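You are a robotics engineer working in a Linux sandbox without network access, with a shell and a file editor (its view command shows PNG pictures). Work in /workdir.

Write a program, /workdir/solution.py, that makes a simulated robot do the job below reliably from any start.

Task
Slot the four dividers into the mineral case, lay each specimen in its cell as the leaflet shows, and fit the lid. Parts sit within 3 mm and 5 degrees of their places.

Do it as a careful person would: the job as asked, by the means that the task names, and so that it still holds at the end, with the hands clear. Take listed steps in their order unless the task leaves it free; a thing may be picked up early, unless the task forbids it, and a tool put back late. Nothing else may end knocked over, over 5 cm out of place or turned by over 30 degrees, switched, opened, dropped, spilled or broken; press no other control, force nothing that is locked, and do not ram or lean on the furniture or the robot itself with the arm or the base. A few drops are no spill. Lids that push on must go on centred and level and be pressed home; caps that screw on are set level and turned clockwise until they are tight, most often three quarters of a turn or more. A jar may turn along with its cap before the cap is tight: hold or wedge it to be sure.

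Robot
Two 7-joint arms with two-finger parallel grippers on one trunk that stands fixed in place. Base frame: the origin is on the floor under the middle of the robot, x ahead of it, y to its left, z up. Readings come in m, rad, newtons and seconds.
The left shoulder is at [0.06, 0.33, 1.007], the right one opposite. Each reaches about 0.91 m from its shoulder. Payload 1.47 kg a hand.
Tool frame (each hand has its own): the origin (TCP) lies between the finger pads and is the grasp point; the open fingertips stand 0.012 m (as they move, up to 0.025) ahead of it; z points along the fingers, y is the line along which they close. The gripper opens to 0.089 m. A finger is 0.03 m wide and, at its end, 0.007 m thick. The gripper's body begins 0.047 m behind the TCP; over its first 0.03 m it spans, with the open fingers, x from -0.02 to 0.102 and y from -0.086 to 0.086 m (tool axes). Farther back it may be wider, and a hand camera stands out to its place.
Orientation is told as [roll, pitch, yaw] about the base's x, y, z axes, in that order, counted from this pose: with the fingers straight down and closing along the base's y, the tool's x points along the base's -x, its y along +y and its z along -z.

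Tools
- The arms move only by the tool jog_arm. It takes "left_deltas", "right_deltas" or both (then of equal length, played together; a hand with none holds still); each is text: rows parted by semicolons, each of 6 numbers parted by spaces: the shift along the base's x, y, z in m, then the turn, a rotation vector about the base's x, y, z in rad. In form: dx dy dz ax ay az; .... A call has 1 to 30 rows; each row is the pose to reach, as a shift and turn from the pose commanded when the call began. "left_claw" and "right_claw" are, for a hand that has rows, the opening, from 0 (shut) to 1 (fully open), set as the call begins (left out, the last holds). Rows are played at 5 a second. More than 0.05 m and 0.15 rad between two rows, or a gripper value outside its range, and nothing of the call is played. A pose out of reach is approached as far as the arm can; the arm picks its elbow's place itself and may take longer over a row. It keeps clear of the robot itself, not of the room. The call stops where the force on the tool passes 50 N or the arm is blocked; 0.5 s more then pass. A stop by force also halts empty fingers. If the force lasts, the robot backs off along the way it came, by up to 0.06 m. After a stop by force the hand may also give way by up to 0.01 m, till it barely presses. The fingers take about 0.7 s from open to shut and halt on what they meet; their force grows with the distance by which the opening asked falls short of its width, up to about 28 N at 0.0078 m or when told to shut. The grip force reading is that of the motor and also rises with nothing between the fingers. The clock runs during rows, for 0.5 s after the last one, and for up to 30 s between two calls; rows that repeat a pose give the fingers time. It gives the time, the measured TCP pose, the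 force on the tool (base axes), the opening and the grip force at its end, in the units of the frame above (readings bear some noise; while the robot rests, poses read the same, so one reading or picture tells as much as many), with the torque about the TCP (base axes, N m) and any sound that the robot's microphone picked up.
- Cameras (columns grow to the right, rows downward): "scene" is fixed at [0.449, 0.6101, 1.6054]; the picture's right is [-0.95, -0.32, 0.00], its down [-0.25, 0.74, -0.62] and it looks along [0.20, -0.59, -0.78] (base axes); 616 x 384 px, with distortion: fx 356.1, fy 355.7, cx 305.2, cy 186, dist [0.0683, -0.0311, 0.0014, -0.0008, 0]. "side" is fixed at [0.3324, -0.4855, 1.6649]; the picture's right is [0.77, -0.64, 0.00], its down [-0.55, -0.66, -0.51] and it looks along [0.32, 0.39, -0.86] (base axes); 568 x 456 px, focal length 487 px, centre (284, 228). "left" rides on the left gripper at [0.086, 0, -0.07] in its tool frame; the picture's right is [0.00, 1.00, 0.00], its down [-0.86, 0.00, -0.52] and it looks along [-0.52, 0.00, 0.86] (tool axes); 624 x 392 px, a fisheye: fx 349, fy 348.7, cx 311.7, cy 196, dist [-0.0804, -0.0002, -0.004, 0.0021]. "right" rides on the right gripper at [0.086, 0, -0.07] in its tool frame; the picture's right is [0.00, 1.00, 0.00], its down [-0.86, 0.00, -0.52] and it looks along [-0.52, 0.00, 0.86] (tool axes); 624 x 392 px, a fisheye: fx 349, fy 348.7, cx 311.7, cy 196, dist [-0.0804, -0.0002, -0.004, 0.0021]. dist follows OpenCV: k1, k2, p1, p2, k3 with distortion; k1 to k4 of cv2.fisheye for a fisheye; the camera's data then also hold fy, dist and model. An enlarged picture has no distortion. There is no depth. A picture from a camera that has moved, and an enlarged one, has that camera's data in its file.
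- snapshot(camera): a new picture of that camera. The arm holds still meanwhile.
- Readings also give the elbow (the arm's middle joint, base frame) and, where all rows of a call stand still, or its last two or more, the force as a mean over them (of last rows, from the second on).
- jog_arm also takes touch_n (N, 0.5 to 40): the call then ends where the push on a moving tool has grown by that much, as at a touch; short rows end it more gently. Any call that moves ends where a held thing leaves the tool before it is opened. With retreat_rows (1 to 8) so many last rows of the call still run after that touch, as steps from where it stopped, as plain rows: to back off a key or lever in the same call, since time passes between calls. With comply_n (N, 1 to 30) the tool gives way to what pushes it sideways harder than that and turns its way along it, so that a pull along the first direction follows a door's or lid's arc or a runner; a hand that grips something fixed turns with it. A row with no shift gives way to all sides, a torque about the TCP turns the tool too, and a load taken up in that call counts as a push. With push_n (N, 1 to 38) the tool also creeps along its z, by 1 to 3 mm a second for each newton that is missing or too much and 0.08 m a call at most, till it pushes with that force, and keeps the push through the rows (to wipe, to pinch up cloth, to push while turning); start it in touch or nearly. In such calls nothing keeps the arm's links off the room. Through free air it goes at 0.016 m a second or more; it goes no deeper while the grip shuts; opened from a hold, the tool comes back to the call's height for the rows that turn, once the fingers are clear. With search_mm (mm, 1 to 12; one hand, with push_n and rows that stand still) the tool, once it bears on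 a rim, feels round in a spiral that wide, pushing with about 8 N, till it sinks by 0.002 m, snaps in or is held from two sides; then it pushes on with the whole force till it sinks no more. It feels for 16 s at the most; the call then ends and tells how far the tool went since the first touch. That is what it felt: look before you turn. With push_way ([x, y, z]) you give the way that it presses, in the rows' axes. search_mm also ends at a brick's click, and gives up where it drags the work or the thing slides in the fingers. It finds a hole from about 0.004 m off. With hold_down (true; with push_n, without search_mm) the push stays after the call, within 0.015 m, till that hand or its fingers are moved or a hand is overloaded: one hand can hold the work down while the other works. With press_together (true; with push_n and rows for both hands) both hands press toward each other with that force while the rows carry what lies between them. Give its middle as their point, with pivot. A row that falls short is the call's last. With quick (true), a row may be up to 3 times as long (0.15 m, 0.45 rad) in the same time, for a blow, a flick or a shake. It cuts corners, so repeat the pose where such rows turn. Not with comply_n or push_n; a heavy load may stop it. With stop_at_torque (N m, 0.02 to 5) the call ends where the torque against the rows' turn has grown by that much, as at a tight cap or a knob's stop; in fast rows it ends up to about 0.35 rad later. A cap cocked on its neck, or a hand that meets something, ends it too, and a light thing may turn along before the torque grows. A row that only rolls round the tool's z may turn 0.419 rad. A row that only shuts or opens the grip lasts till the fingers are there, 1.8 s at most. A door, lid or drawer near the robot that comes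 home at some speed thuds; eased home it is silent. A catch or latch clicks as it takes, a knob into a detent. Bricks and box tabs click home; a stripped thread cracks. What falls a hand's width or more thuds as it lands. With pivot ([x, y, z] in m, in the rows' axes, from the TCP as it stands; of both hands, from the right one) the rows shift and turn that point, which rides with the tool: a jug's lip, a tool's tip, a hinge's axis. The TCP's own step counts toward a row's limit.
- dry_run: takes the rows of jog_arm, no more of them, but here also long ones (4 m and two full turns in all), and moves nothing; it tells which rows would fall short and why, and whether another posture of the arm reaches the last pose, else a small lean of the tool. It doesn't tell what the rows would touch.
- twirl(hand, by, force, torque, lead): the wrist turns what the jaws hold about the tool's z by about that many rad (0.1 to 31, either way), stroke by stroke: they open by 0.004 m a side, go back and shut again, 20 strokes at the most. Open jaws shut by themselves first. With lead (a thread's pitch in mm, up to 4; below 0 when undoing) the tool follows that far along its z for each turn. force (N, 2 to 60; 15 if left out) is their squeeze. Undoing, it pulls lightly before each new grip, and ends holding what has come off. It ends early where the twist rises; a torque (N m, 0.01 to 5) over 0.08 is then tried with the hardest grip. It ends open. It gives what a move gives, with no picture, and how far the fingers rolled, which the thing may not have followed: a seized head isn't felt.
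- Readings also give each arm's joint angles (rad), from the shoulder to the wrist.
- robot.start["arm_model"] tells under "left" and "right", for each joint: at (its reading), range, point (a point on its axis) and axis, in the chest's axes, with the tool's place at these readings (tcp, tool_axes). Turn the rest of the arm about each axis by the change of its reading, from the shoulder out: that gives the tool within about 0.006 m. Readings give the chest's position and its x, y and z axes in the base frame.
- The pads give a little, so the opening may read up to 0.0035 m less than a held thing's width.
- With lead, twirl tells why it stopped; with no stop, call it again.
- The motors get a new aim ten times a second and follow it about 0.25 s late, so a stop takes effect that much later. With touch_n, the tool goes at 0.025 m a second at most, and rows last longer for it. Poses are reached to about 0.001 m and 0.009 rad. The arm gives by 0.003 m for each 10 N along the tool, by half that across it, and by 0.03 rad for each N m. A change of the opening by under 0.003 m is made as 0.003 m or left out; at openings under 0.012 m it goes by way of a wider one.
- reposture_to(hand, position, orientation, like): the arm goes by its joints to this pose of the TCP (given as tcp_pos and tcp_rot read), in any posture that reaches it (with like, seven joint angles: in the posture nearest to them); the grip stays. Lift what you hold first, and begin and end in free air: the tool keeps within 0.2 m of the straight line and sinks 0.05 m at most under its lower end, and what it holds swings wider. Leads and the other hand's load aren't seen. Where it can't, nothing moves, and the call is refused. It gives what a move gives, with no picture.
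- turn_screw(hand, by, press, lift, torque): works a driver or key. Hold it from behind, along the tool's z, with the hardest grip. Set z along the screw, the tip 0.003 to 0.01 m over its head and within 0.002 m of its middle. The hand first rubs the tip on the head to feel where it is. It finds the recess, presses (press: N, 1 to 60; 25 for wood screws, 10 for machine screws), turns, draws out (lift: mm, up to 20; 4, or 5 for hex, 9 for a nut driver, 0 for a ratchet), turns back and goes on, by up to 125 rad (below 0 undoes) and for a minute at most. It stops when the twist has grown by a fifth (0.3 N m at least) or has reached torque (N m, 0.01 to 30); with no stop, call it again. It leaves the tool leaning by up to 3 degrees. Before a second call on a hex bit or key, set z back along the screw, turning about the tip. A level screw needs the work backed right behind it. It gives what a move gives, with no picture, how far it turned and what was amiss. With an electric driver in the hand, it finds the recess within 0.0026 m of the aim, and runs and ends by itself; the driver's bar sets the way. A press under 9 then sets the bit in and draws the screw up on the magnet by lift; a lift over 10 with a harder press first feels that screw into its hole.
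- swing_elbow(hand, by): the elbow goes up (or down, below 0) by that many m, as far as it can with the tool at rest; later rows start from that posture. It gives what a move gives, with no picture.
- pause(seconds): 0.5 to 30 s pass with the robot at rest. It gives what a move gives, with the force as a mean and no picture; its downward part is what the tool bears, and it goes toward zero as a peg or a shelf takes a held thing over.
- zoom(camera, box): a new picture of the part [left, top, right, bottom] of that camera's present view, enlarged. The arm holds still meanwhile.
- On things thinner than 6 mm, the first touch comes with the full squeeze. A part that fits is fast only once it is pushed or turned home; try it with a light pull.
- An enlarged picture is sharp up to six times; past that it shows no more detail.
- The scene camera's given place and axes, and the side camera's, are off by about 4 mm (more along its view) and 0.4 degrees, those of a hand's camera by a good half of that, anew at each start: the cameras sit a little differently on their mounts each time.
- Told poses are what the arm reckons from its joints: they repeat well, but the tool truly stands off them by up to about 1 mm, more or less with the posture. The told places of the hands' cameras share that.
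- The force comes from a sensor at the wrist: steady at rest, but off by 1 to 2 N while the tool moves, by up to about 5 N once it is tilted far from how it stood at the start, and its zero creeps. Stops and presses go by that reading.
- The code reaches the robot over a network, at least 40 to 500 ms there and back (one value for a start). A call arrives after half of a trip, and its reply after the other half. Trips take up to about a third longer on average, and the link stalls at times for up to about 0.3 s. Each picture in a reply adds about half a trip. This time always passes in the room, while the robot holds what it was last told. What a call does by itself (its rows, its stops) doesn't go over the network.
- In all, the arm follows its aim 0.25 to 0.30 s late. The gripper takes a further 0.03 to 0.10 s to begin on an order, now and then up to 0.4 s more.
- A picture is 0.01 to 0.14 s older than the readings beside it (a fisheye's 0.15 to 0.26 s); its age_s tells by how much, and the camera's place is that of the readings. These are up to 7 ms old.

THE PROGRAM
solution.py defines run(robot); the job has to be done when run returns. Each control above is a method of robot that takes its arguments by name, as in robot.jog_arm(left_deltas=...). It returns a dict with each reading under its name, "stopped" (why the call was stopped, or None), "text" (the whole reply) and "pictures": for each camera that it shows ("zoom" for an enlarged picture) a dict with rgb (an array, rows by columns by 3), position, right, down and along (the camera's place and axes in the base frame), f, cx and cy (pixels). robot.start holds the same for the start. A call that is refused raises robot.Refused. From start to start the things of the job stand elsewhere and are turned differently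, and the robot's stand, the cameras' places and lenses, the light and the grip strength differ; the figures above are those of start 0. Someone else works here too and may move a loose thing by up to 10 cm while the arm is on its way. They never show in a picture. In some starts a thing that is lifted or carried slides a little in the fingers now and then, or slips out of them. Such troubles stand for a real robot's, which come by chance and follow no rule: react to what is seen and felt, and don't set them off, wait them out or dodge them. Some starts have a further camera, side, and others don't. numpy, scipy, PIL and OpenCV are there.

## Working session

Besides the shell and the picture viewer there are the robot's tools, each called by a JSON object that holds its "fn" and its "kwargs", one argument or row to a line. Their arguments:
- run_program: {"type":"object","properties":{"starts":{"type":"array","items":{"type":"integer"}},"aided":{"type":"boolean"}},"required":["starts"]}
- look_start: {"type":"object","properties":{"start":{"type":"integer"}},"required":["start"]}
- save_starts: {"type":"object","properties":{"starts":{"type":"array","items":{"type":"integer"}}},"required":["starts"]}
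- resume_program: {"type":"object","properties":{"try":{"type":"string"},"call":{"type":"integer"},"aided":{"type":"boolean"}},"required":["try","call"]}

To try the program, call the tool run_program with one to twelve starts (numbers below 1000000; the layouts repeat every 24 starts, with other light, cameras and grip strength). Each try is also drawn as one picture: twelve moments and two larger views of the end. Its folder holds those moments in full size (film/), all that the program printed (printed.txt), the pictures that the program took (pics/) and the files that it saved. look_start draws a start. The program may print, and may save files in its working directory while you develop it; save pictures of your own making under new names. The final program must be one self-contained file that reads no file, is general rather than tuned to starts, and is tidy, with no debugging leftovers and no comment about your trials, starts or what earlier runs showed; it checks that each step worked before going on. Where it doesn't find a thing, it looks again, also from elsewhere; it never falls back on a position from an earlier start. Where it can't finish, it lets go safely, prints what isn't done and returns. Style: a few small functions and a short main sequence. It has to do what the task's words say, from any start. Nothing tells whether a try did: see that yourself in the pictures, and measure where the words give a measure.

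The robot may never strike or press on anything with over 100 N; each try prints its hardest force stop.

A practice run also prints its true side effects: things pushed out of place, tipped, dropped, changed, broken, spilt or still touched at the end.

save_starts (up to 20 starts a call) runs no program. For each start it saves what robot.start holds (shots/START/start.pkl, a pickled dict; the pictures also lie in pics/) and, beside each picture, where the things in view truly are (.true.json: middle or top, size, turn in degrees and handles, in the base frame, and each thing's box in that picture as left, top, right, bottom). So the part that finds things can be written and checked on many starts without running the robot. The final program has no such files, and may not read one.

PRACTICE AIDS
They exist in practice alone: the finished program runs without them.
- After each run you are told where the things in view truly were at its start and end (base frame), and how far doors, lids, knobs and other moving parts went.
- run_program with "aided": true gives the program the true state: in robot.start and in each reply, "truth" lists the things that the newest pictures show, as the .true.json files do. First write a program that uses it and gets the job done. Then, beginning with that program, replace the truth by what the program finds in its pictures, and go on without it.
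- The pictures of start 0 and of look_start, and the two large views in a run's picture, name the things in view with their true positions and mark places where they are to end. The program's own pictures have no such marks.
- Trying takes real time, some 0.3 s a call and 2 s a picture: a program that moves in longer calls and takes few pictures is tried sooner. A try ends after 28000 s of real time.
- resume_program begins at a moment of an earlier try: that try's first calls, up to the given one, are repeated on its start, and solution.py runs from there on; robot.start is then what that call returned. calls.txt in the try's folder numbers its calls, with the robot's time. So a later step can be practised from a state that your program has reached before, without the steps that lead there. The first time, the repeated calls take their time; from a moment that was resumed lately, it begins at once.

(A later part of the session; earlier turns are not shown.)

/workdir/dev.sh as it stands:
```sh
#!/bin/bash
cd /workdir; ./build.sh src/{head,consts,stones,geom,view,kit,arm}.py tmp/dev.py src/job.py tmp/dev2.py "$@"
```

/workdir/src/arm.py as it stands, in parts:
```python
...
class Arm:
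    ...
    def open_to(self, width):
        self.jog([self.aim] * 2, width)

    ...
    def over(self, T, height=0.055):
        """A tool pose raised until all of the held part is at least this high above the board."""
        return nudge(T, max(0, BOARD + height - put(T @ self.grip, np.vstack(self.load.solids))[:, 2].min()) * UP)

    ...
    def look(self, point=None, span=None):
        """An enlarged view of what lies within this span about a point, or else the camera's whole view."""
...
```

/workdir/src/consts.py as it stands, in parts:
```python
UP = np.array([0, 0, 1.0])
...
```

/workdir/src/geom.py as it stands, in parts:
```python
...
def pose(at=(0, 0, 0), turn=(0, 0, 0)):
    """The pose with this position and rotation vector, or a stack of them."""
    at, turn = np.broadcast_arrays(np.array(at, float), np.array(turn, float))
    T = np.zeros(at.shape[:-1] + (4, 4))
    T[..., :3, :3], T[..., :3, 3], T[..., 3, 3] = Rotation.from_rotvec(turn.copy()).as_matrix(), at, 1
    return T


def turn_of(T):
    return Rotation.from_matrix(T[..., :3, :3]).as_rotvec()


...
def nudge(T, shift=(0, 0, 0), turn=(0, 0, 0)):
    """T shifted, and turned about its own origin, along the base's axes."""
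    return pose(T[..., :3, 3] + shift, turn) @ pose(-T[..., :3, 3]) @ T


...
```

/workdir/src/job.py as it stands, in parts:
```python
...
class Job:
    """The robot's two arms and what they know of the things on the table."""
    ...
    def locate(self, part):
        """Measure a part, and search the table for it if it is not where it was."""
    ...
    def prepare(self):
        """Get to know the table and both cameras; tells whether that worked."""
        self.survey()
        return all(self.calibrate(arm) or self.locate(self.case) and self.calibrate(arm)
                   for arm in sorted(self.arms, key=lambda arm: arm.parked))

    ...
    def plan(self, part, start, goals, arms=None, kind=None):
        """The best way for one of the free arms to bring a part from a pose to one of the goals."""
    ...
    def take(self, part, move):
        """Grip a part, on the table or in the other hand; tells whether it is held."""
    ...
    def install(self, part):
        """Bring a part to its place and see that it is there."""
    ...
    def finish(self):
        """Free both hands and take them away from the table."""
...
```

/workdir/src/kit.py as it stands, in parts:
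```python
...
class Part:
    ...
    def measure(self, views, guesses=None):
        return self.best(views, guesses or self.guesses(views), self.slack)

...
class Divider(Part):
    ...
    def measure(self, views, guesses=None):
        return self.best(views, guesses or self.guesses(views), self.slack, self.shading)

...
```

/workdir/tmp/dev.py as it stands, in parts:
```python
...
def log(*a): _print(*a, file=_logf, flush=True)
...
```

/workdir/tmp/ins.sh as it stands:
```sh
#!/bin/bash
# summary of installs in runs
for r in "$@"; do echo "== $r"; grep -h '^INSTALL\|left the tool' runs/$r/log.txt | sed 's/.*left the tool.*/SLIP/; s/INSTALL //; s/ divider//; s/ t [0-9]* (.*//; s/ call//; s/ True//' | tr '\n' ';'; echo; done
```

View /workdir/tmp/v1.png

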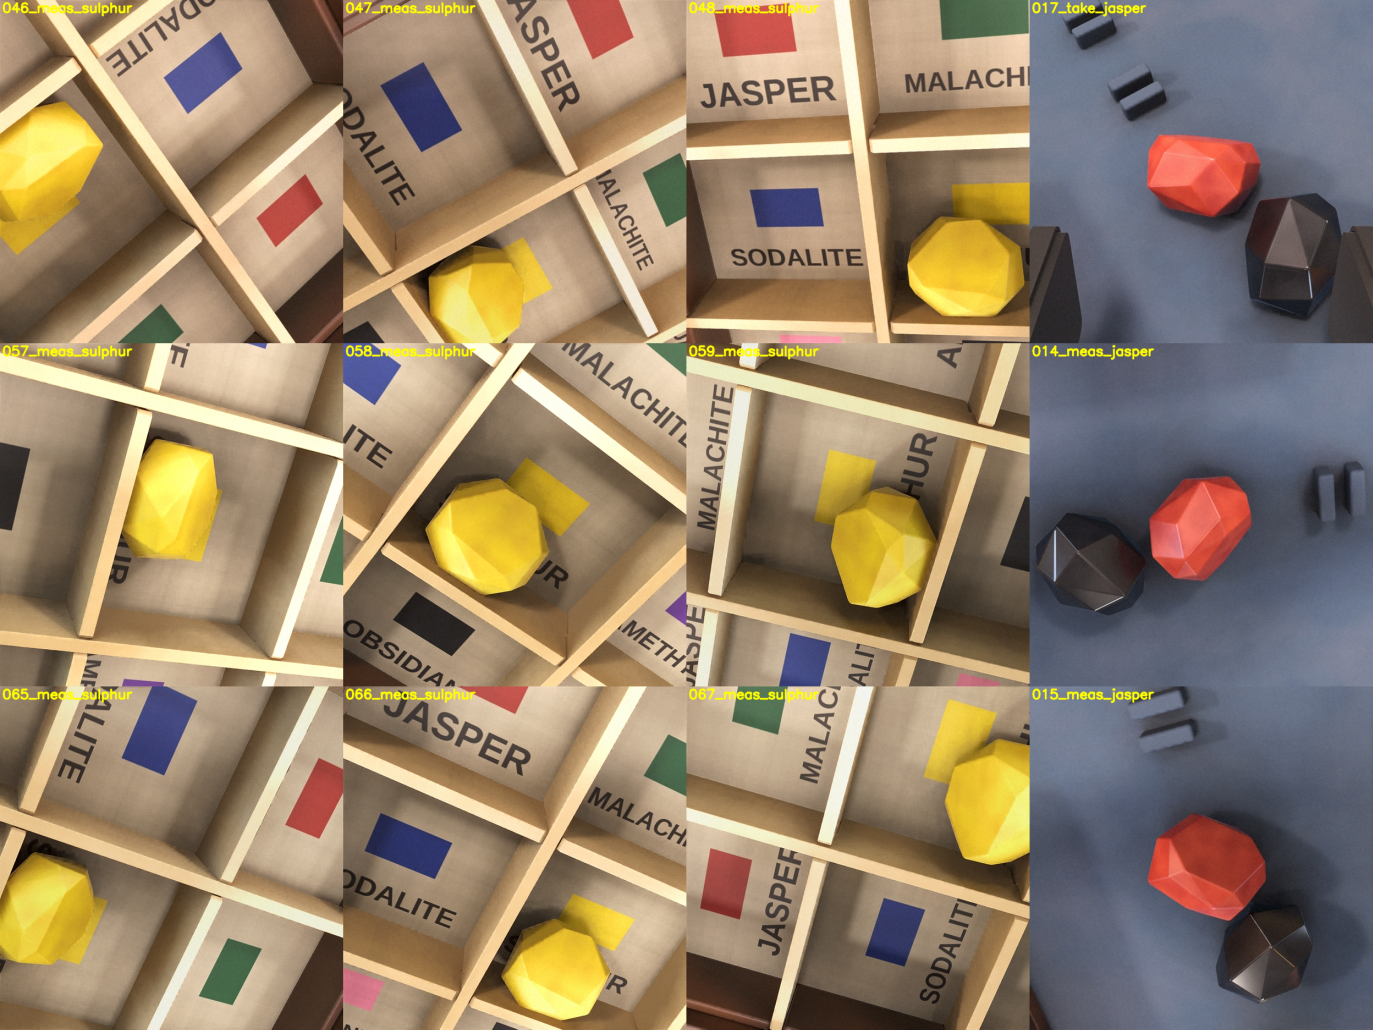

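```bash
cd /workdir && cat > tmp/x2.py <<'EOF'
def run(robot):
    job = Job(robot); job.prepare()
    rng = np.random.default_rng(int(abs(robot.start['left_tcp_pos'][0]) * 1e4))
    for d in job.dividers:
        if not job.install(d): return
    job.limit = 1e9
    for s in job.specimens:
        if not job.locate(s): continue
        spot = rng.uniform((-0.075, -0.09), (0.075, 0.09))
        goal = job.case.pose @ pose((*spot, 0.07)) @ pose(turn=turn_of(s.pose))
        move = job.plan(s, s.pose, [goal, nudge(goal, turn=1.5 * UP), nudge(goal, turn=-1.5 * UP)]); arm = move.arm
        if move.cost > 100 or not job.take(s, move): continue
        arm.move(arm.over(arm.aim), arm.over(move.goal @ inv(arm.grip)))
        log('DROP', s.name, spot)
        arm.open_to(arm.width + 0.014); arm.move(nudge(arm.aim, 0.02 * UP), width=0); arm.open_to(0); arm.look()
        t = LAST['truth']; t = t.get('things', []) if isinstance(t, dict) else t
        for x in t:
            if s.name in x['name']: s.pose = pose(np.array(x['centre']) + rng.normal(size=3) * (0.008, 0.008, 0.002))
        job.measure(s)
    job.finish()
EOF
./dev.sh tmp/x2.py
```

```text
(no output)
```

{"fn": "run_program", "kwargs": {
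  "starts": [1,3,7,8],
  "aided": true
}}

```text
start 1: the program ran to its end; ended at 1809 s after 654 calls; force stops 0; side effects: none; picture: runs/021_start1/film.png
truly, at the start (base frame, m): mineral case middle [0.675, -0.045, 0.767], turned -90.0 degrees; long divider middle [0.55, 0.22, 0.76], turned -90.0 degrees; short divider middle [0.77, -0.31, 0.76], turned -90.0 degrees; long divider middle [0.59, 0.22, 0.76], turned -90.0 degrees; short divider middle [0.81, -0.31, 0.76], turned -90.0 degrees; jasper specimen middle [0.657, -0.43, 0.759], turned -156.0 degrees; malachite specimen middle [0.589, -0.245, 0.759], turned 164.0 degrees; quartz specimen middle [0.73, -0.241, 0.759], turned 160.0 degrees; sodalite specimen middle [0.713, -0.371, 0.759], turned -49.0 degrees; sulphur specimen middle [0.651, -0.237, 0.759], turned -19.0 degrees; amethyst specimen middle [0.595, -0.366, 0.759], turned 63.0 degrees; rhodonite specimen middle [0.563, -0.31, 0.759], turned -104.0 degrees; obsidian specimen middle [0.75, -0.448, 0.755], turned -38.0 degrees; calcite specimen middle [0.721, -0.293, 0.759], turned 6.0 degrees; glazed case lid middle [0.73, 0.225, 0.764], turned -90.0 degrees; blue craft board middle [0.685, -0.045, 0.748], turned -90.0 degrees
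truly, at the end (base frame, m): mineral case middle [0.673, -0.045, 0.767], turned -90.0 degrees; long divider middle [0.644, -0.045, 0.768], turned -90.0 degrees; short divider middle [0.674, -0.079, 0.768], turned 180.0 degrees; long divider middle [0.704, -0.044, 0.768], turned -90.0 degrees; short divider middle [0.674, -0.01, 0.768], turned 180.0 degrees; jasper specimen middle [0.624, 0.038, 0.767], turned 50.0 degrees; malachite specimen middle [0.746, 0.017, 0.775], turned 174.0 degrees; quartz specimen middle [0.745, -0.126, 0.766], turned -121.0 degrees; sodalite specimen middle [0.605, -0.122, 0.765], turned -62.0 degrees; sulphur specimen middle [0.649, -0.238, 0.759], turned -20.0 degrees; amethyst specimen middle [0.601, -0.047, 0.767], turned 78.0 degrees; rhodonite specimen middle [0.739, -0.034, 0.767], turned 0.0 degrees; obsidian specimen middle [0.724, -0.102, 0.77], turned -7.0 degrees; calcite specimen middle [0.626, -0.03, 0.771], turned -86.0 degrees; glazed case lid middle [0.703, 0.194, 0.764], turned -91.0 degrees

start 3: the program ran to its end; ended at 1398 s after 480 calls; force stops 0; side effects: none; picture: runs/021_start3/film.png
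truly, at the start (base frame, m): mineral case middle [0.675, -0.095, 0.767], turned -90.0 degrees; long divider middle [0.55, 0.17, 0.76], turned -90.0 degrees; short divider middle [0.77, -0.36, 0.76], turned -90.0 degrees; long divider middle [0.59, 0.17, 0.76], turned -90.0 degrees; short divider middle [0.81, -0.36, 0.76], turned -90.0 degrees; jasper specimen middle [0.632, -0.433, 0.759], turned -85.0 degrees; malachite specimen middle [0.564, -0.285, 0.759], turned -63.0 degrees; quartz specimen middle [0.724, -0.497, 0.754], turned -176.0 degrees; sodalite specimen middle [0.7, -0.376, 0.759], turned -31.0 degrees; sulphur specimen middle [0.593, -0.494, 0.755], turned -61.0 degrees; amethyst specimen middle [0.563, -0.432, 0.759], turned -102.0 degrees; rhodonite specimen middle [0.563, -0.36, 0.759], turned -104.0 degrees; obsidian specimen middle [0.643, -0.289, 0.759], turned -102.0 degrees; calcite specimen middle [0.632, -0.36, 0.759], turned -107.0 degrees; glazed case lid middle [0.73, 0.175, 0.764], turned -90.0 degrees; blue craft board middle [0.685, -0.095, 0.748], turned -90.0 degrees
truly, at the end (base frame, m): mineral case middle [0.673, -0.095, 0.767], turned -90.0 degrees; long divider middle [0.704, -0.095, 0.768], turned -90.0 degrees; short divider middle [0.674, -0.061, 0.768], turned 0.0 degrees; long divider middle [0.644, -0.095, 0.768], turned -90.0 degrees; short divider middle [0.674, -0.129, 0.768], turned 0.0 degrees; jasper specimen middle [0.629, -0.011, 0.774], turned 121.0 degrees; malachite specimen middle [0.6, -0.107, 0.767], turned -83.0 degrees; quartz specimen middle [0.681, -0.161, 0.766], turned -66.0 degrees; sodalite specimen middle [0.663, -0.035, 0.767], turned -32.0 degrees; sulphur specimen middle [0.686,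 -0.013, 0.766], turned 73.0 degrees; amethyst specimen middle [0.721, -0.158, 0.77], turned -100.0 degrees; rhodonite specimen middle [0.699, -0.121, 0.791], turned -107.0 degrees; obsidian specimen middle [0.696, -0.027, 0.79], turned -98.0 degrees; calcite specimen middle [0.749, -0.153, 0.771], turned -80.0 degrees; glazed case lid middle [0.729, 0.175, 0.764], turned -90.0 degrees

start 7: the program ran to its end; ended at 1510 s after 571 calls; force stops 0; side effects: none; picture: runs/021_start7/film.png
truly, at the start (base frame, m): mineral case middle [0.675, -0.045, 0.767], turned -90.0 degrees; long divider middle [0.55, 0.22, 0.76], turned -90.0 degrees; short divider middle [0.77, -0.31, 0.76], turned -90.0 degrees; long divider middle [0.59, 0.22, 0.76], turned -90.0 degrees; short divider middle [0.81, -0.31, 0.76], turned -90.0 degrees; jasper specimen middle [0.716, -0.398, 0.759], turned -115.0 degrees; malachite specimen middle [0.564, -0.235, 0.759], turned -63.0 degrees; quartz specimen middle [0.701, -0.309, 0.759], turned -107.0 degrees; sodalite specimen middle [0.782, -0.445, 0.756], turned 29.0 degrees; sulphur specimen middle [0.724, -0.239, 0.759], turned 164.0 degrees; amethyst specimen middle [0.573, -0.412, 0.759], turned 172.0 degrees; rhodonite specimen middle [0.563, -0.31, 0.759], turned -104.0 degrees; obsidian specimen middle [0.641, -0.453, 0.751], turned 84.0 degrees; calcite specimen middle [0.667, -0.369, 0.759], turned 94.0 degrees; glazed case lid middle [0.754, 0.28, 0.764], turned 8.0 degrees; blue craft board middle [0.685, -0.045, 0.748], turned -90.0 degrees
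truly, at the end (base frame, m): mineral case middle [0.674, -0.045, 0.767], turned -90.0 degrees; long divider middle [0.705, -0.045, 0.768], turned -90.0 degrees; short divider middle [0.675, -0.011, 0.768], turned 180.0 degrees; long divider middle [0.645, -0.045, 0.768], turned -90.0 degrees; short divider middle [0.675, -0.079, 0.768], turned 180.0 degrees; jasper specimen middle [0.614, -0.124, 0.766], turned -79.0 degrees; malachite specimen middle [0.746, -0.061, 0.769], turned -29.0 degrees; quartz specimen middle [0.725, 0.036, 0.77], turned -72.0 degrees; sodalite specimen middle [0.74, 0.01, 0.768], turned -176.0 degrees; sulphur specimen middle [0.722, -0.24, 0.759], turned 164.0 degrees; amethyst specimen middle [0.662, 0.011, 0.77], turned 10.0 degrees; rhodonite specimen middle [0.609, 0.018, 0.767], turned -100.0 degrees; obsidian specimen middle [0.738, -0.032, 0.767], turned 33.0 degrees; calcite specimen middle [0.678, -0.06, 0.767], turned -44.0 degrees; glazed case lid middle [0.754, 0.28, 0.764], turned 8.0 degrees

start 8: the program ran to its end; ended at 1644 s after 605 calls; force stops 0; side effects: none; picture: runs/021_start8/film.png
truly, at the start (base frame, m): mineral case middle [0.675, 0.005, 0.767], turned -90.0 degrees; long divider middle [0.55, 0.27, 0.76], turned -90.0 degrees; short divider middle [0.77, -0.26, 0.76], turned -90.0 degrees; long divider middle [0.59, 0.27, 0.76], turned -90.0 degrees; short divider middle [0.81, -0.26, 0.76], turned -90.0 degrees; jasper specimen middle [0.564, -0.395, 0.756], turned 114.0 degrees; malachite specimen middle [0.675, -0.404, 0.751], turned -38.0 degrees; quartz specimen middle [0.787, -0.397, 0.754], turned 171.0 degrees; sodalite specimen middle [0.726, -0.272,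 0.759], turned -158.0 degrees; sulphur specimen middle [0.563, -0.195, 0.759], turned -142.0 degrees; amethyst specimen middle [0.732, -0.22, 0.759], turned -172.0 degrees; rhodonite specimen middle [0.563, -0.26, 0.759], turned -104.0 degrees; obsidian specimen middle [0.676, -0.19, 0.759], turned 118.0 degrees; calcite specimen middle [0.71, -0.341, 0.759], turned 159.0 degrees; glazed case lid middle [0.735, 0.343, 0.764], turned -172.0 degrees; blue craft board middle [0.685, 0.005, 0.748], turned -90.0 degrees
truly, at the end (base frame, m): mineral case middle [0.672, 0.004, 0.767], turned -90.0 degrees; long divider middle [0.642, 0.004, 0.768], turned -90.0 degrees; short divider middle [0.672, -0.03, 0.768], turned 180.0 degrees; long divider middle [0.702, 0.004, 0.768], turned -90.0 degrees; short divider middle [0.673, 0.038, 0.768], turned 180.0 degrees; jasper specimen middle [0.613, -0.008, 0.771], turned 137.0 degrees; malachite specimen middle [0.741, 0.003, 0.767], turned 18.0 degrees; quartz specimen middle [0.667, 0.088, 0.767], turned 167.0 degrees; sodalite specimen middle [0.616, 0.072, 0.768], turned 173.0 degrees; sulphur specimen middle [0.559, -0.195, 0.759], turned -143.0 degrees; amethyst specimen middle [0.661, 0.054, 0.773], turned -167.0 degrees; rhodonite specimen middle [0.689, 0.063, 0.773], turned -62.0 degrees; obsidian specimen middle [0.731, 0.085, 0.767], turned -178.0 degrees; calcite specimen middle [0.742, -0.069, 0.765], turned 24.0 degrees; glazed case lid middle [0.734, 0.342, 0.764], turned -172.0 degrees
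```

```bash
cd /workdir; tmp/ins.sh 021_start{1,3,7,8}; for s in 1 3 7 8; do echo == $s; grep -A40 "^DROP" runs/021_start$s/log.txt | grep "^MEASURE.* off \|^DROP" | grep -v DROP | cut -c1-140; done
```

```text
== 021_start1
far long 82;near long 187;left short 236;right short 303;
== 021_start3
far long 79;SLIP;near long 132;left short 188;right short 219;
== 021_start7
far long 77;near long 115;left short 181;right short 224;
== 021_start8
far long 82;near long 128;left short 165;right short 210;
== 1
MEASURE jasper True [624.9  37.9 767. ] yaw 139.7 tilt 1.0 TRUE [0.624, 0.038, 0.767] yaw 140.0 tilt 0 off [-112.8   14.5   -0. ] mm [ -0.1 
MEASURE malachite True [746.9  16.3 776.3] yaw -155.2 tilt 85.5 TRUE [0.746, 0.017, 0.775] yaw 264.0 tilt 86 off [ 9.9 61.   9.3] mm [ -16.3
MEASURE quartz True [ 743.1 -122.7  766.8] yaw 54.4 tilt 175.2 TRUE [0.743, -0.123, 0.766] yaw -32.0 tilt 175 off [ 5.5 -9.9 -0.2] mm [ -48.
MEASURE sodalite False [ 615.2 -111.6  762.8] yaw 0.1 tilt 0.0 TRUE [0.605, -0.122, 0.765] yaw 28.0 tilt 169 off [ -62.5 -135.1   -4.2] mm [
MEASURE amethyst True [602.4 -48.8 772.2] yaw 151.1 tilt 34.9 TRUE [0.602, -0.049, 0.772] yaw 157.0 tilt 35 off [-75.6  64.    5.2] mm [ 43.
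MEASURE rhodonite True [739.2 -34.4 766.9] yaw 90.0 tilt 0.3 TRUE [0.739, -0.034, 0.767] yaw 90.0 tilt 0 off [121.8 -57.7  -0.1] mm [ 0.4 -0
MEASURE obsidian False [ 727.2 -101.9  764.9] yaw 0.1 tilt 0.0 TRUE [0.724, -0.102, 0.77] yaw 83.0 tilt 75 off [109.6 -56.8  -2.1] mm [0.  0
MEASURE calcite True [626.7 -29.9 771.3] yaw -3.6 tilt 46.1 TRUE [0.626, -0.03, 0.771] yaw 4.0 tilt 46 off [ 9.1 83.   4.3] mm [-19.2  41.9 
== 3
MEASURE jasper True [629.1 -10.  775. ] yaw -149.2 tilt 70.2 TRUE [0.629, -0.011, 0.774] yaw 218.0 tilt 70 off [-108.2   16.8    8. ] mm [ -
MEASURE malachite True [ 600.1 -107.8  767.2] yaw 6.6 tilt 0.7 TRUE [0.6, -0.108, 0.767] yaw 7.0 tilt 0 off [-137.1  -12.9    0.2] mm [ 0.  
MEASURE quartz True [ 680.5 -160.5  767. ] yaw 119.4 tilt 174.6 TRUE [0.681, -0.161, 0.766] yaw 24.0 tilt 175 off [-56.6   2.7   0. ] mm [  
MEASURE sodalite True [665.  -35.3 766.8] yaw 61.7 tilt 0.7 TRUE [0.665, -0.035, 0.767] yaw 62.0 tilt 0 off [-12.3  -8.1  -0.2] mm [ 0.2 -0.
MEASURE sulphur True [686.7 -13.2 766.7] yaw 96.6 tilt 173.1 TRUE [0.687, -0.013, 0.766] yaw 163.0 tilt 173 off [ 9.3 82.  -0.3] mm [-173.3 
MEASURE amethyst True [ 722.  -159.   771.1] yaw -9.1 tilt 32.4 TRUE [0.722, -0.158, 0.771] yaw -12.0 tilt 33 off [44.9  4.5  4.1] mm [11.2 
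MEASURE rhodonite True [ 699.3 -121.5  791. ] yaw -16.8 tilt 0.2 TRUE [0.699, -0.122, 0.791] yaw -17.0 tilt 0 off [ 82.  -94.2  24. ] mm [ -
MEASURE obsidian True [697.  -26.8 790.1] yaw -8.2 tilt 17.5 TRUE [0.696, -0.027, 0.79] yaw -8.0 tilt 18 off [79.4 68.7 23.1] mm [  0.9 -17.
MEASURE calcite True [ 748.6 -153.3  771.3] yaw 11.8 tilt 73.4 TRUE [0.749, -0.153, 0.771] yaw 10.0 tilt 73 off [131.5   9.6   4.3] mm [-5.2
== 7
MEASURE jasper True [ 613.5 -124.2  767.5] yaw 16.5 tilt 172.5 TRUE [0.614, -0.124, 0.766] yaw 11.0 tilt 173 off [-124.3 -147.4    0.5] mm [
MEASURE malachite True [745.4 -61.3 769.5] yaw 84.2 tilt 84.9 TRUE [0.746, -0.061, 0.769] yaw 61.0 tilt 85 off [  7.7 -16.5   2.5] mm [-25. 
MEASURE quartz True [705.2  25.6 790.7] yaw -18.5 tilt 0.7 TRUE [0.705, 0.025, 0.791] yaw -18.0 tilt 1 off [-32.9 138.9  23.7] mm [  0.3  -0
MEASURE sodalite True [736.5  11.3 768.4] yaw -92.9 tilt 114.7 TRUE [0.737, 0.012, 0.768] yaw -88.0 tilt 115 off [ 58.6 -11.6   1.4] mm [-83
MEASURE amethyst True [662.5  10.4 769.9] yaw -130.4 tilt 140.1 TRUE [0.662, 0.01, 0.77] yaw 100.0 tilt 139 off [-15.4 123.6   2.9] mm [ 113
MEASURE rhodonite True [609.   18.9 766.7] yaw -9.9 tilt 0.1 TRUE [0.609, 0.018, 0.767] yaw -10.0 tilt 0 off [-9.1 -4.5 -0.3] mm [ 0.1  0.  
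MEASURE obsidian False [732.5 -29.8 768.5] yaw -0.0 tilt 0.0 TRUE [0.738, -0.032, 0.767] yaw 123.0 tilt 166 off [114.7  15.3   1.5] mm [0.  
MEASURE calcite True [677.3 -59.7 767. ] yaw 45.9 tilt 0.5 TRUE [0.678, -0.06, 0.767] yaw 46.0 tilt 0 off [59.3 53.  -0. ] mm [ 0.  -0.5 46.
== 8
MEASURE jasper True [614.2  -8.6 771.6] yaw -160.6 tilt 76.9 TRUE [0.613, -0.008, 0.771] yaw 227.0 tilt 77 off [-121.4  -80.7    4.6] mm [  
MEASURE malachite False [725.7   0.2 770.9] yaw -0.0 tilt 0.0 TRUE [0.741, 0.003, 0.767] yaw 108.0 tilt 0 off [-10.1  -2.9   3.9] mm [0.  0.
MEASURE quartz False [675.7  79.1 766.3] yaw 0.0 tilt 0.0 TRUE [0.667, 0.088, 0.767] yaw 257.0 tilt 0 off [-60.5 144.   -0.7] mm [0.  0.  0.
MEASURE sodalite True [615.6  71.1 768.7] yaw -104.6 tilt 115.0 TRUE [0.616, 0.072, 0.768] yaw 263.0 tilt 115 off [-60.6  -0.8   1.7] mm [-9
MEASURE amethyst True [664.6  52.8 774.8] yaw -89.8 tilt 80.4 TRUE [0.665, 0.054, 0.773] yaw -84.0 tilt 80 off [-11.6 117.1   7.8] mm [-61.4
MEASURE rhodonite True [688.4  62.9 773.9] yaw -36.9 tilt 97.7 TRUE [0.689, 0.063, 0.773] yaw 27.0 tilt 98 off [72.2 -8.4  6.9] mm [-57.5  8
MEASURE obsidian True [731.1  84.7 767.5] yaw -75.5 tilt 133.7 TRUE [0.731, 0.085, 0.767] yaw -88.0 tilt 133 off [114.9  81.7   0.5] mm [ 97
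MEASURE calcite False [738.1 -68.3 765.9] yaw 0.2 tilt 0.0 TRUE [0.742, -0.069, 0.765] yaw 114.0 tilt 170 off [123.   -3.8  -1.1] mm [0.  0.
```

```bash
cd /workdir; for s in 1 7 8; do echo == $s; grep "sulphur" runs/021_start$s/log.txt | grep -v " look " | cut -c1-200; grep -B8 -A3 "TAKE sulphur" runs/021_start$s/log.txt | cut -c1-260; done
```

```text
== 1
SURVEY case [ 0.678 -0.044]; lid [0.732 0.224]; far long divider [0.59  0.222]; near long divider [0.55  0.216]; left short divider [ 0.814 -0.306]; right short divider [ 0.774 -0.306]; jasper [ 0.658
  best sulphur [884.  354.7 755.6] yaw 51.6 tilt 98.8 support 0.19 d [ 6.   0.7 -2.9] [ 25.6 -98.1  37.9] (0s)
  best sulphur [883.9 354.8 755.7] yaw 51.6 tilt 99.0 support 0.19 d [-0.   0.1  0.1] [ 0.1 -0.2  0. ] (0s)
MEASURE sulphur False [878.  354.  758.5] yaw 0.0 tilt 0.0 TRUE [0.649, -0.238, 0.759] yaw 70.0 tilt 0  (2s)
  best sulphur [884.7 355.1 756.8] yaw 69.7 tilt 134.3 support 0.18 d [ 6.7 -0.9 -1.7] [  44.4 -131.5   33.5] (0s)
  best sulphur [884.9 355.2 756.5] yaw 69.2 tilt 136.3 support 0.19 d [ 0.2  0.1 -0.3] [ 1.6 -1.2 -0.6] (0s)
MEASURE sulphur False [878.  356.  758.5] yaw 0.0 tilt 0.0 TRUE [0.649, -0.238, 0.759] yaw 70.0 tilt 0  (2s)
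  best sulphur [914.3 406.4 783.5] yaw 163.6 tilt 82.7 support 0.20 d [38.3  4.4 25. ] [111.   -8.7 125.4] (0s)
  best sulphur [914.9 406.3 783.7] yaw 161.9 tilt 80.9 support 0.19 d [ 0.6 -0.1  0.2] [-1.3 -1.5 -0.9] (0s)
MEASURE sulphur False [876.  402.  758.5] yaw 0.0 tilt 0.0 TRUE [0.649, -0.238, 0.759] yaw 70.0 tilt 0  (2s)
  best sulphur [883.7 354.7 755.2] yaw 29.9 tilt 117.4 support 0.18 d [ 5.7  0.7 -3.3] [  52.6 -105.9   18.6] (0s)
  best sulphur [883.6 354.7 755.5] yaw 27.4 tilt 118.8 support 0.18 d [-0.1 -0.1  0.3] [2.3 0.1 0.4] (0s)
MEASURE sulphur False [878.  354.  758.5] yaw 0.0 tilt 0.0 TRUE [0.649, -0.238, 0.759] yaw 70.0 tilt 0  (2s)
  best sulphur [885.4 384.9 781.4] yaw -3.4 tilt 128.1 support 0.19 d [ 23.4 -21.1  22.9] [ -11.6 -127.5   -1.9] (0s)
  best sulphur [885.1 384.8 781.3] yaw -12.5 tilt 124.8 support 0.18 d [-0.3 -0.2 -0.2] [ 4.5  2.6 -1. ] (0s)
MEASURE sulphur False [862.  406.  758.5] yaw 0.0 tilt 0.0 TRUE [0.649, -0.238, 0.759] yaw 70.0 tilt 0  (2s)
  best sulphur [883.2 356.7 748.1] yaw 28.7 tilt 113.5 support 0.21 d [  5.2  -3.3 -10.4] [  52.  -101.8   18.6] (0s)
  best sulphur [883.3 356.6 748.1] yaw 26.1 tilt 115.1 support 0.18 d [ 0.1 -0.1  0.1] [2.5 0.  0.3] (0s)
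MEASURE sulphur False [878.  360.  758.5] yaw 0.0 tilt 0.0 TRUE [0.649, -0.238, 0.759] yaw 70.0 tilt 0  (2s)
  best sulphur [885.2 356.2 752.8] yaw -150.8 tilt 62.2 support 0.19 d [ 7.2  2.2 -5.7] [ -76.7  -29.2 -131.6] (0s)
  best sulphur [885.4 356.3 753. ] yaw -150.9 tilt 61.2 support 0.18 d [0.1 0.1 0.2] [ 0.3 -1.   0.1] (0s)
MEASURE sulphur False [878.  354.  758.5] yaw 0.0 tilt 0.0 TRUE [0.649, -0.238, 0.759] yaw 70.0 tilt 0  (2s)
  best sulphur [881.5 357.  759.1] yaw -21.1 tilt 81.4 support 0.16 d [ 3.5 -1.   0.6] [-60.2  55.4 -17.4] (0s)
  best sulphur [881.4 356.9 759.6] yaw -17.6 tilt 78.8 support 0.14 d [-0.1 -0.2  0.5] [ 3.9 -0.3  1.1] (0s)
MEASURE sulphur False [878.  358.  758.5] yaw 0.0 tilt 0.0 TRUE [0.649, -0.238, 0.759] yaw 70.0 tilt 0  (2s)
  best sulphur [922.1 406.9 771.8] yaw -85.6 tilt 85.6 support 0.21 d [44.1 -9.1 13.3] [-84.8  37.1 -67.9] (0s)
  best sulphur [922.1 407.4 772.7] yaw -82.5 tilt 83.7 support 0.21 d [0.  0.5 0.9] [ 1.9 -1.3  2. ] (0s)
MEASURE sulphur False [878.  416.  758.5] yaw 0.0 tilt 0.0 TRUE [0.649, -0.238, 0.759] yaw 70.0 tilt 0  (2s)
  best sulphur [880.7 357.9 752.4] yaw -74.3 tilt 91.2 support 0.17 d [ 2.7  3.9 -6.1] [ 91.3 -31.6 -57.1] (0s)
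  best sulphur [880.2 357.9 753.1] yaw -76.5 tilt 92.3 support 0.15 d [-0.5 -0.   0.6] [ 1.3 -0.3 -1.3] (0s)
MEASURE sulphur False [878.  354.  758.5] yaw 0.0 tilt 0.0 TRUE [0.649, -0.238, 0.759] yaw 70.0 tilt 0  (2s)
  best sulphur [885.2 359.9 748.3] yaw -30.4 tilt 122.5 support 0.20 d [  7.2   1.9 -10.2] [119.1 -32.2 -17.8] (0s)
  best sulphur [885.2 359.9 748.2] yaw -29.4 tilt 122.1 support 0.19 d [-0.   0.1 -0.1] [-0.6 -0.4 -0.2] (0s)
MEASURE sulphur False [878.  358.  758.5] yaw 0.0 tilt 0.0 TRUE [0.649, -0.238, 0.759] yaw 70.0 tilt 0  (2s)
  best sulphur [876.  401.9 760.1] yaw -1.6 tilt 0.9 support 0.11 d [-0.  -0.1  1.6] [-0.6  0.6 -1.6] (0s)
  best sulphur [876.  402.  760.3] yaw -1.6 tilt 1.2 support 0.11 d [-0.   0.1  0.2] [ 0.7  0.5 -0.1] (0s)
MEASURE sulphur False [876.  402.  758.5] yaw 0.0 tilt 0.0 TRUE [0.649, -0.238, 0.759] yaw 70.0 tilt 0  (2s)
== 7
SURVEY case [ 0.674 -0.042]; lid [0.75 0.28]; far long divider [0.546 0.216]; near long divider [0.586 0.22 ]; left short divider [ 0.77  -0.312]; right short divider [ 0.812 -0.312]; jasper [ 0.714 -
  best sulphur [873.8 353.8 758.7] yaw -0.2 tilt 2.2 support 0.13 d [-0.2 -0.2  0.2] [-1.4  1.7 -0.2] (0s)
  best sulphur [873.8 353.8 758.8] yaw -0.3 tilt 2.6 support 0.12 d [-0.1 -0.   0.1] [ 0.   0.4 -0.1] (0s)
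MEASURE sulphur False [874.  354.  758.5] yaw 0.0 tilt 0.0 TRUE [0.722, -0.24, 0.759] yaw 254.0 tilt 0  (3s)
  best sulphur [873.9 356.  757.9] yaw 4.1 tilt 2.5 support 0.13 d [-0.1  0.  -0.6] [1.3 2.1 4.1] (0s)
  best sulphur [873.9 355.4 757.9] yaw 3.7 tilt 3.4 support 0.13 d [-0.1 -0.6 -0. ] [-3.9  0.  -0.3] (0s)
MEASURE sulphur False [874.  356.  758.5] yaw 0.0 tilt 0.0 TRUE [0.722, -0.24, 0.759] yaw 254.0 tilt 0  (3s)
  best sulphur [875.8 387.4 756.1] yaw -68.0 tilt 94.4 support 0.21 d [  1.8 -12.6  -2.4] [ 19.5 -97.  -51.3] (0s)
  best sulphur [875.6 387.3 756.3] yaw -67.7 tilt 93.9 support 0.21 d [-0.1 -0.1  0.3] [-1.2  1.  -1.3] (0s)
MEASURE sulphur False [874.  400.  758.5] yaw 0.0 tilt 0.0 TRUE [0.722, -0.24, 0.759] yaw 254.0 tilt 0  (3s)
  best sulphur [873.8 354.  759.5] yaw 1.2 tilt 2.4 support 0.12 d [-0.2 -0.   1. ] [-2.3  0.8  1.2] (0s)
  best sulphur [873.9 353.8 760.1] yaw 0.7 tilt 5.0 support 0.12 d [ 0.  -0.2  0.6] [-2.7 -1.8 -0.4] (0s)
MEASURE sulphur False [874.  354.  758.5] yaw 0.0 tilt 0.0 TRUE [0.722, -0.24, 0.759] yaw 254.0 tilt 0  (3s)
  best sulphur [875.7 387.  760.7] yaw 5.0 tilt 90.8 support 0.18 d [ 13.7 -19.    2.2] [25.6 87.2  3.9] (0s)
  best sulphur [875.7 387.  760.6] yaw 4.8 tilt 90.7 support 0.18 d [ 0.  -0.  -0.1] [-0.3 -0.1  0.1] (0s)
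MEASURE sulphur False [862.  406.  758.5] yaw 0.0 tilt 0.0 TRUE [0.722, -0.24, 0.759] yaw 254.0 tilt 0  (2s)
  best sulphur [873.5 357.8 760.4] yaw -0.8 tilt 4.4 support 0.14 d [-0.5 -0.2  1.9] [-3.6  2.6 -0.8] (0s)
  best sulphur [873.5 357.8 761.1] yaw -1.8 tilt 5.5 support 0.12 d [0.  0.  0.7] [-0.3  1.2 -1. ] (0s)
MEASURE sulphur False [874.  358.  758.5] yaw 0.0 tilt 0.0 TRUE [0.722, -0.24, 0.759] yaw 254.0 tilt 0  (3s)
  best sulphur [886.5 353.9 753.6] yaw -41.2 tilt 168.5 support 0.15 d [12.5 -0.1 -4.9] [-151.7  -74.7   -6. ] (0s)
  best sulphur [886.4 353.8 753.6] yaw -61.0 tilt 167.7 support 0.14 d [-0.1 -0.   0. ] [ 0.8 -2.1  0.8] (0s)
MEASURE sulphur False [874.  354.  758.5] yaw 0.0 tilt 0.0 TRUE [0.722, -0.24, 0.759] yaw 254.0 tilt 0  (3s)
  best sulphur [873.8 355.9 757.9] yaw 2.4 tilt 4.9 support 0.14 d [-0.2 -0.1 -0.6] [-3.7  3.3  2.4] (0s)
  best sulphur [873.7 356.1 757.9] yaw 2.1 tilt 5.2 support 0.15 d [-0.1  0.1 -0.1] [-0.7 -0.5 -0.3] (0s)
MEASURE sulphur False [874.  356.  758.5] yaw 0.0 tilt 0.0 TRUE [0.722, -0.24, 0.759] yaw 254.0 tilt 0  (3s)
  best sulphur [875.7 388.7 757.1] yaw -74.5 tilt 101.4 support 0.18 d [  1.7 -17.3  -1.4] [-30.9 102.4 -53. ] (0s)
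  best sulphur [875.6 388.5 757. ] yaw -72.3 tilt 100.4 support 0.18 d [-0.1 -0.2 -0. ] [ 0.5 -1.2  1.1] (0s)
MEASURE sulphur False [874.  406.  758.5] yaw 0.0 tilt 0.0 TRUE [0.722, -0.24, 0.759] yaw 254.0 tilt 0  (2s)
  best sulphur [874.  353.5 759.1] yaw 1.0 tilt 6.2 support 0.13 d [-0.  -0.5  0.6] [-3.7  4.9  1. ] (0s)
  best sulphur [874.3 353.9 758.3] yaw 2.6 tilt 7.4 support 0.13 d [ 0.3  0.4 -0.9] [-1.   0.8  1.6] (0s)
MEASURE sulphur False [874.  354.  758.5] yaw 0.0 tilt 0.0 TRUE [0.722, -0.24, 0.759] yaw 254.0 tilt 0  (2s)
  best sulphur [874.1 356.  757.7] yaw -0.6 tilt 0.4 support 0.13 d [ 0.1  0.  -0.8] [-0.3  0.2 -0.6] (0s)
  best sulphur [874.1 356.  757.7] yaw -0.8 tilt 0.4 support 0.13 d [-0.  0. -0.] [ 0.6  0.1 -0.2] (0s)
MEASURE sulphur False [874.  356.  758.5] yaw 0.0 tilt 0.0 TRUE [0.722, -0.24, 0.759] yaw 254.0 tilt 0  (2s)
  best sulphur [879.7 385.9 759.3] yaw 148.1 tilt 10.1 support 0.16 d [  5.7 -14.1   0.8] [-11.9   6.4 147.6] (0s)
  best sulphur [879.7 385.9 758.1] yaw 150.7 tilt 13.5 support 0.16 d [ 0.  -0.1 -1.3] [-2.2 -2.6  2.7] (0s)
MEASURE sulphur False [874.  400.  758.5] yaw 0.0 tilt 0.0 TRUE [0.722, -0.24, 0.759] yaw 254.0 tilt 0  (2s)
== 8
SURVEY case [0.678 0.004]; lid [0.734 0.344]; far long divider [0.59  0.268]; near long divider [0.55 0.27]; left short divider [ 0.81  -0.264]; right short divider [ 0.77  -0.262]; jasper [ 0.57  -0.
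  best sulphur [877.3 407.2 758.4] yaw 2.2 tilt 8.1 support 0.10 d [ 1.3  1.2 -0.1] [ 4.8 -6.5  2.2] (0s)
  best sulphur [877.8 407.8 758.7] yaw 4.4 tilt 15.4 support 0.10 d [0.5 0.5 0.2] [ 0.3 -8.1  1.9] (0s)
MEASURE sulphur False [876.  406.  758.5] yaw 0.0 tilt 0.0 TRUE [0.559, -0.195, 0.759] yaw -53.0 tilt 0  (3s)
  best sulphur [892.1 392.8 761.1] yaw -135.7 tilt 76.7 support 0.14 d [16.1 -9.2  2.6] [ -81.4  -48.1 -110.8] (0s)
  best sulphur [891.9 393.  760.8] yaw -134.8 tilt 75.6 support 0.13 d [-0.1  0.1 -0.3] [ 1.  -0.5  0.7] (0s)
MEASURE sulphur False [876.  402.  758.5] yaw 0.0 tilt 0.0 TRUE [0.559, -0.195, 0.759] yaw -53.0 tilt 0  (3s)
  best sulphur [872.8 426.7 757.3] yaw -1.2 tilt 2.8 support 0.11 d [ 0.8  0.7 -1.2] [-2.7 -0.4 -1.2] (0s)
  best sulphur [873.  427.6 757. ] yaw -2.8 tilt 1.0 support 0.12 d [ 0.1  0.9 -0.3] [ 2.9 -0.7 -1.6] (0s)
MEASURE sulphur False [872.  426.  758.5] yaw 0.0 tilt 0.0 TRUE [0.559, -0.195, 0.759] yaw -53.0 tilt 0  (2s)
  best sulphur [876.4 406.2 758.5] yaw 2.1 tilt 1.6 support 0.10 d [0.4 0.2 0. ] [ 1.5 -0.2  2.1] (1s)
  best sulphur [876.3 406.4 758.8] yaw 2.0 tilt 2.2 support 0.11 d [-0.1  0.2  0.2] [-0.3 -1.7 -0.1] (0s)
MEASURE sulphur False [876.  406.  758.5] yaw 0.0 tilt 0.0 TRUE [0.559, -0.195, 0.759] yaw -53.0 tilt 0  (3s)
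  best sulphur [876.1 402.1 759.7] yaw 1.0 tilt 4.4 support 0.10 d [0.1 0.1 1.2] [-4.3  1.   1. ] (0s)
  best sulphur [876.  401.5 761. ] yaw 1.5 tilt 8.9 support 0.10 d [-0.  -0.6  1.4] [-4.6 -1.4  0.6] (0s)
MEASURE sulphur False [876.  402.  758.5] yaw 0.0 tilt 0.0 TRUE [0.559, -0.195, 0.759] yaw -53.0 tilt 0  (2s)
  best sulphur [870.7 426.6 759.3] yaw 1.0 tilt 5.0 support 0.11 d [0.7 0.6 0.8] [3.5 3.6 1. ] (0s)
  best sulphur [871.5 427.3 759.8] yaw 2.3 tilt 5.6 support 0.09 d [0.8 0.6 0.5] [ 2.2 -3.9  1.1] (0s)
MEASURE sulphur False [870.  426.  758.5] yaw 0.0 tilt 0.0 TRUE [0.559, -0.195, 0.759] yaw -53.0 tilt 0  (2s)
  best sulphur [876.6 406.  759. ] yaw -2.2 tilt 5.0 support 0.11 d [0.6 0.  0.5] [-0.  -5.  -2.2] (0s)
  best sulphur [876.6 406.1 760. ] yaw -4.8 tilt 11.3 support 0.10 d [0.1 0.1 1. ] [ 1.5 -6.2 -2.6] (0s)
MEASURE sulphur False [876.  406.  758.5] yaw 0.0 tilt 0.0 TRUE [0.559, -0.195, 0.759] yaw -53.0 tilt 0  (3s)
  best sulphur [876.6 412.4 759. ] yaw 1.9 tilt 8.6 support 0.13 d [0.6 0.4 0.5] [ 7.5 -4.2  1.9] (0s)
  best sulphur [877.2 413.  760.6] yaw 1.6 tilt 15.6 support 0.12 d [0.7 0.6 1.6] [ 6.3 -3.2 -0.2] (0s)
MEASURE sulphur False [876.  412.  758.5] yaw 0.0 tilt 0.0 TRUE [0.559, -0.195, 0.759] yaw -53.0 tilt 0  (2s)
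  best sulphur [878.8 431.9 764.4] yaw 15.6 tilt 120.6 support 0.14 d [12.8 -4.1  5.9] [-113.8  -40.6    9.3] (0s)
  best sulphur [878.7 432.1 765.1] yaw 14.9 tilt 121.5 support 0.13 d [-0.1  0.2  0.7] [-0.8 -0.5 -0.5] (0s)
MEASURE sulphur False [866.  436.  758.5] yaw 0.0 tilt 0.0 TRUE [0.559, -0.195, 0.759] yaw -53.0 tilt 0  (2s)
  best sulphur [875.9 406.1 757.9] yaw 3.4 tilt 2.8 support 0.11 d [-0.1  0.1 -0.6] [2.6 0.9 3.4] (0s)
  best sulphur [875.5 406.  758.3] yaw 5.1 tilt 3.9 support 0.10 d [-0.4 -0.1  0.4] [ 1.3 -0.5  1.6] (0s)
MEASURE sulphur False [876.  406.  758.5] yaw 0.0 tilt 0.0 TRUE [0.559, -0.195, 0.759] yaw -53.0 tilt 0  (2s)
  best sulphur [876.5 401.7 760.3] yaw 1.8 tilt 3.6 support 0.10 d [ 0.5 -0.3  1.8] [-3.6 -0.   1.8] (0s)
  best sulphur [876.9 400.7 762.2] yaw 1.4 tilt 8.1 support 0.11 d [ 0.4 -1.   1.9] [-4.5 -1.  -0.4] (0s)
MEASURE sulphur False [876.  402.  758.5] yaw 0.0 tilt 0.0 TRUE [0.559, -0.195, 0.759] yaw -53.0 tilt 0  (3s)
  best sulphur [872.3 426.3 760.1] yaw 1.6 tilt 3.8 support 0.12 d [0.3 0.3 1.6] [ 0.  -3.8  1.6] (0s)
  best sulphur [872.6 426.6 761.3] yaw 3.1 tilt 6.9 support 0.11 d [0.3 0.3 1.2] [-2.  -2.8  1.4] (0s)
MEASURE sulphur False [872.  426.  758.5] yaw 0.0 tilt 0.0 TRUE [0.559, -0.195, 0.759] yaw -53.0 tilt 0  (2s)
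```

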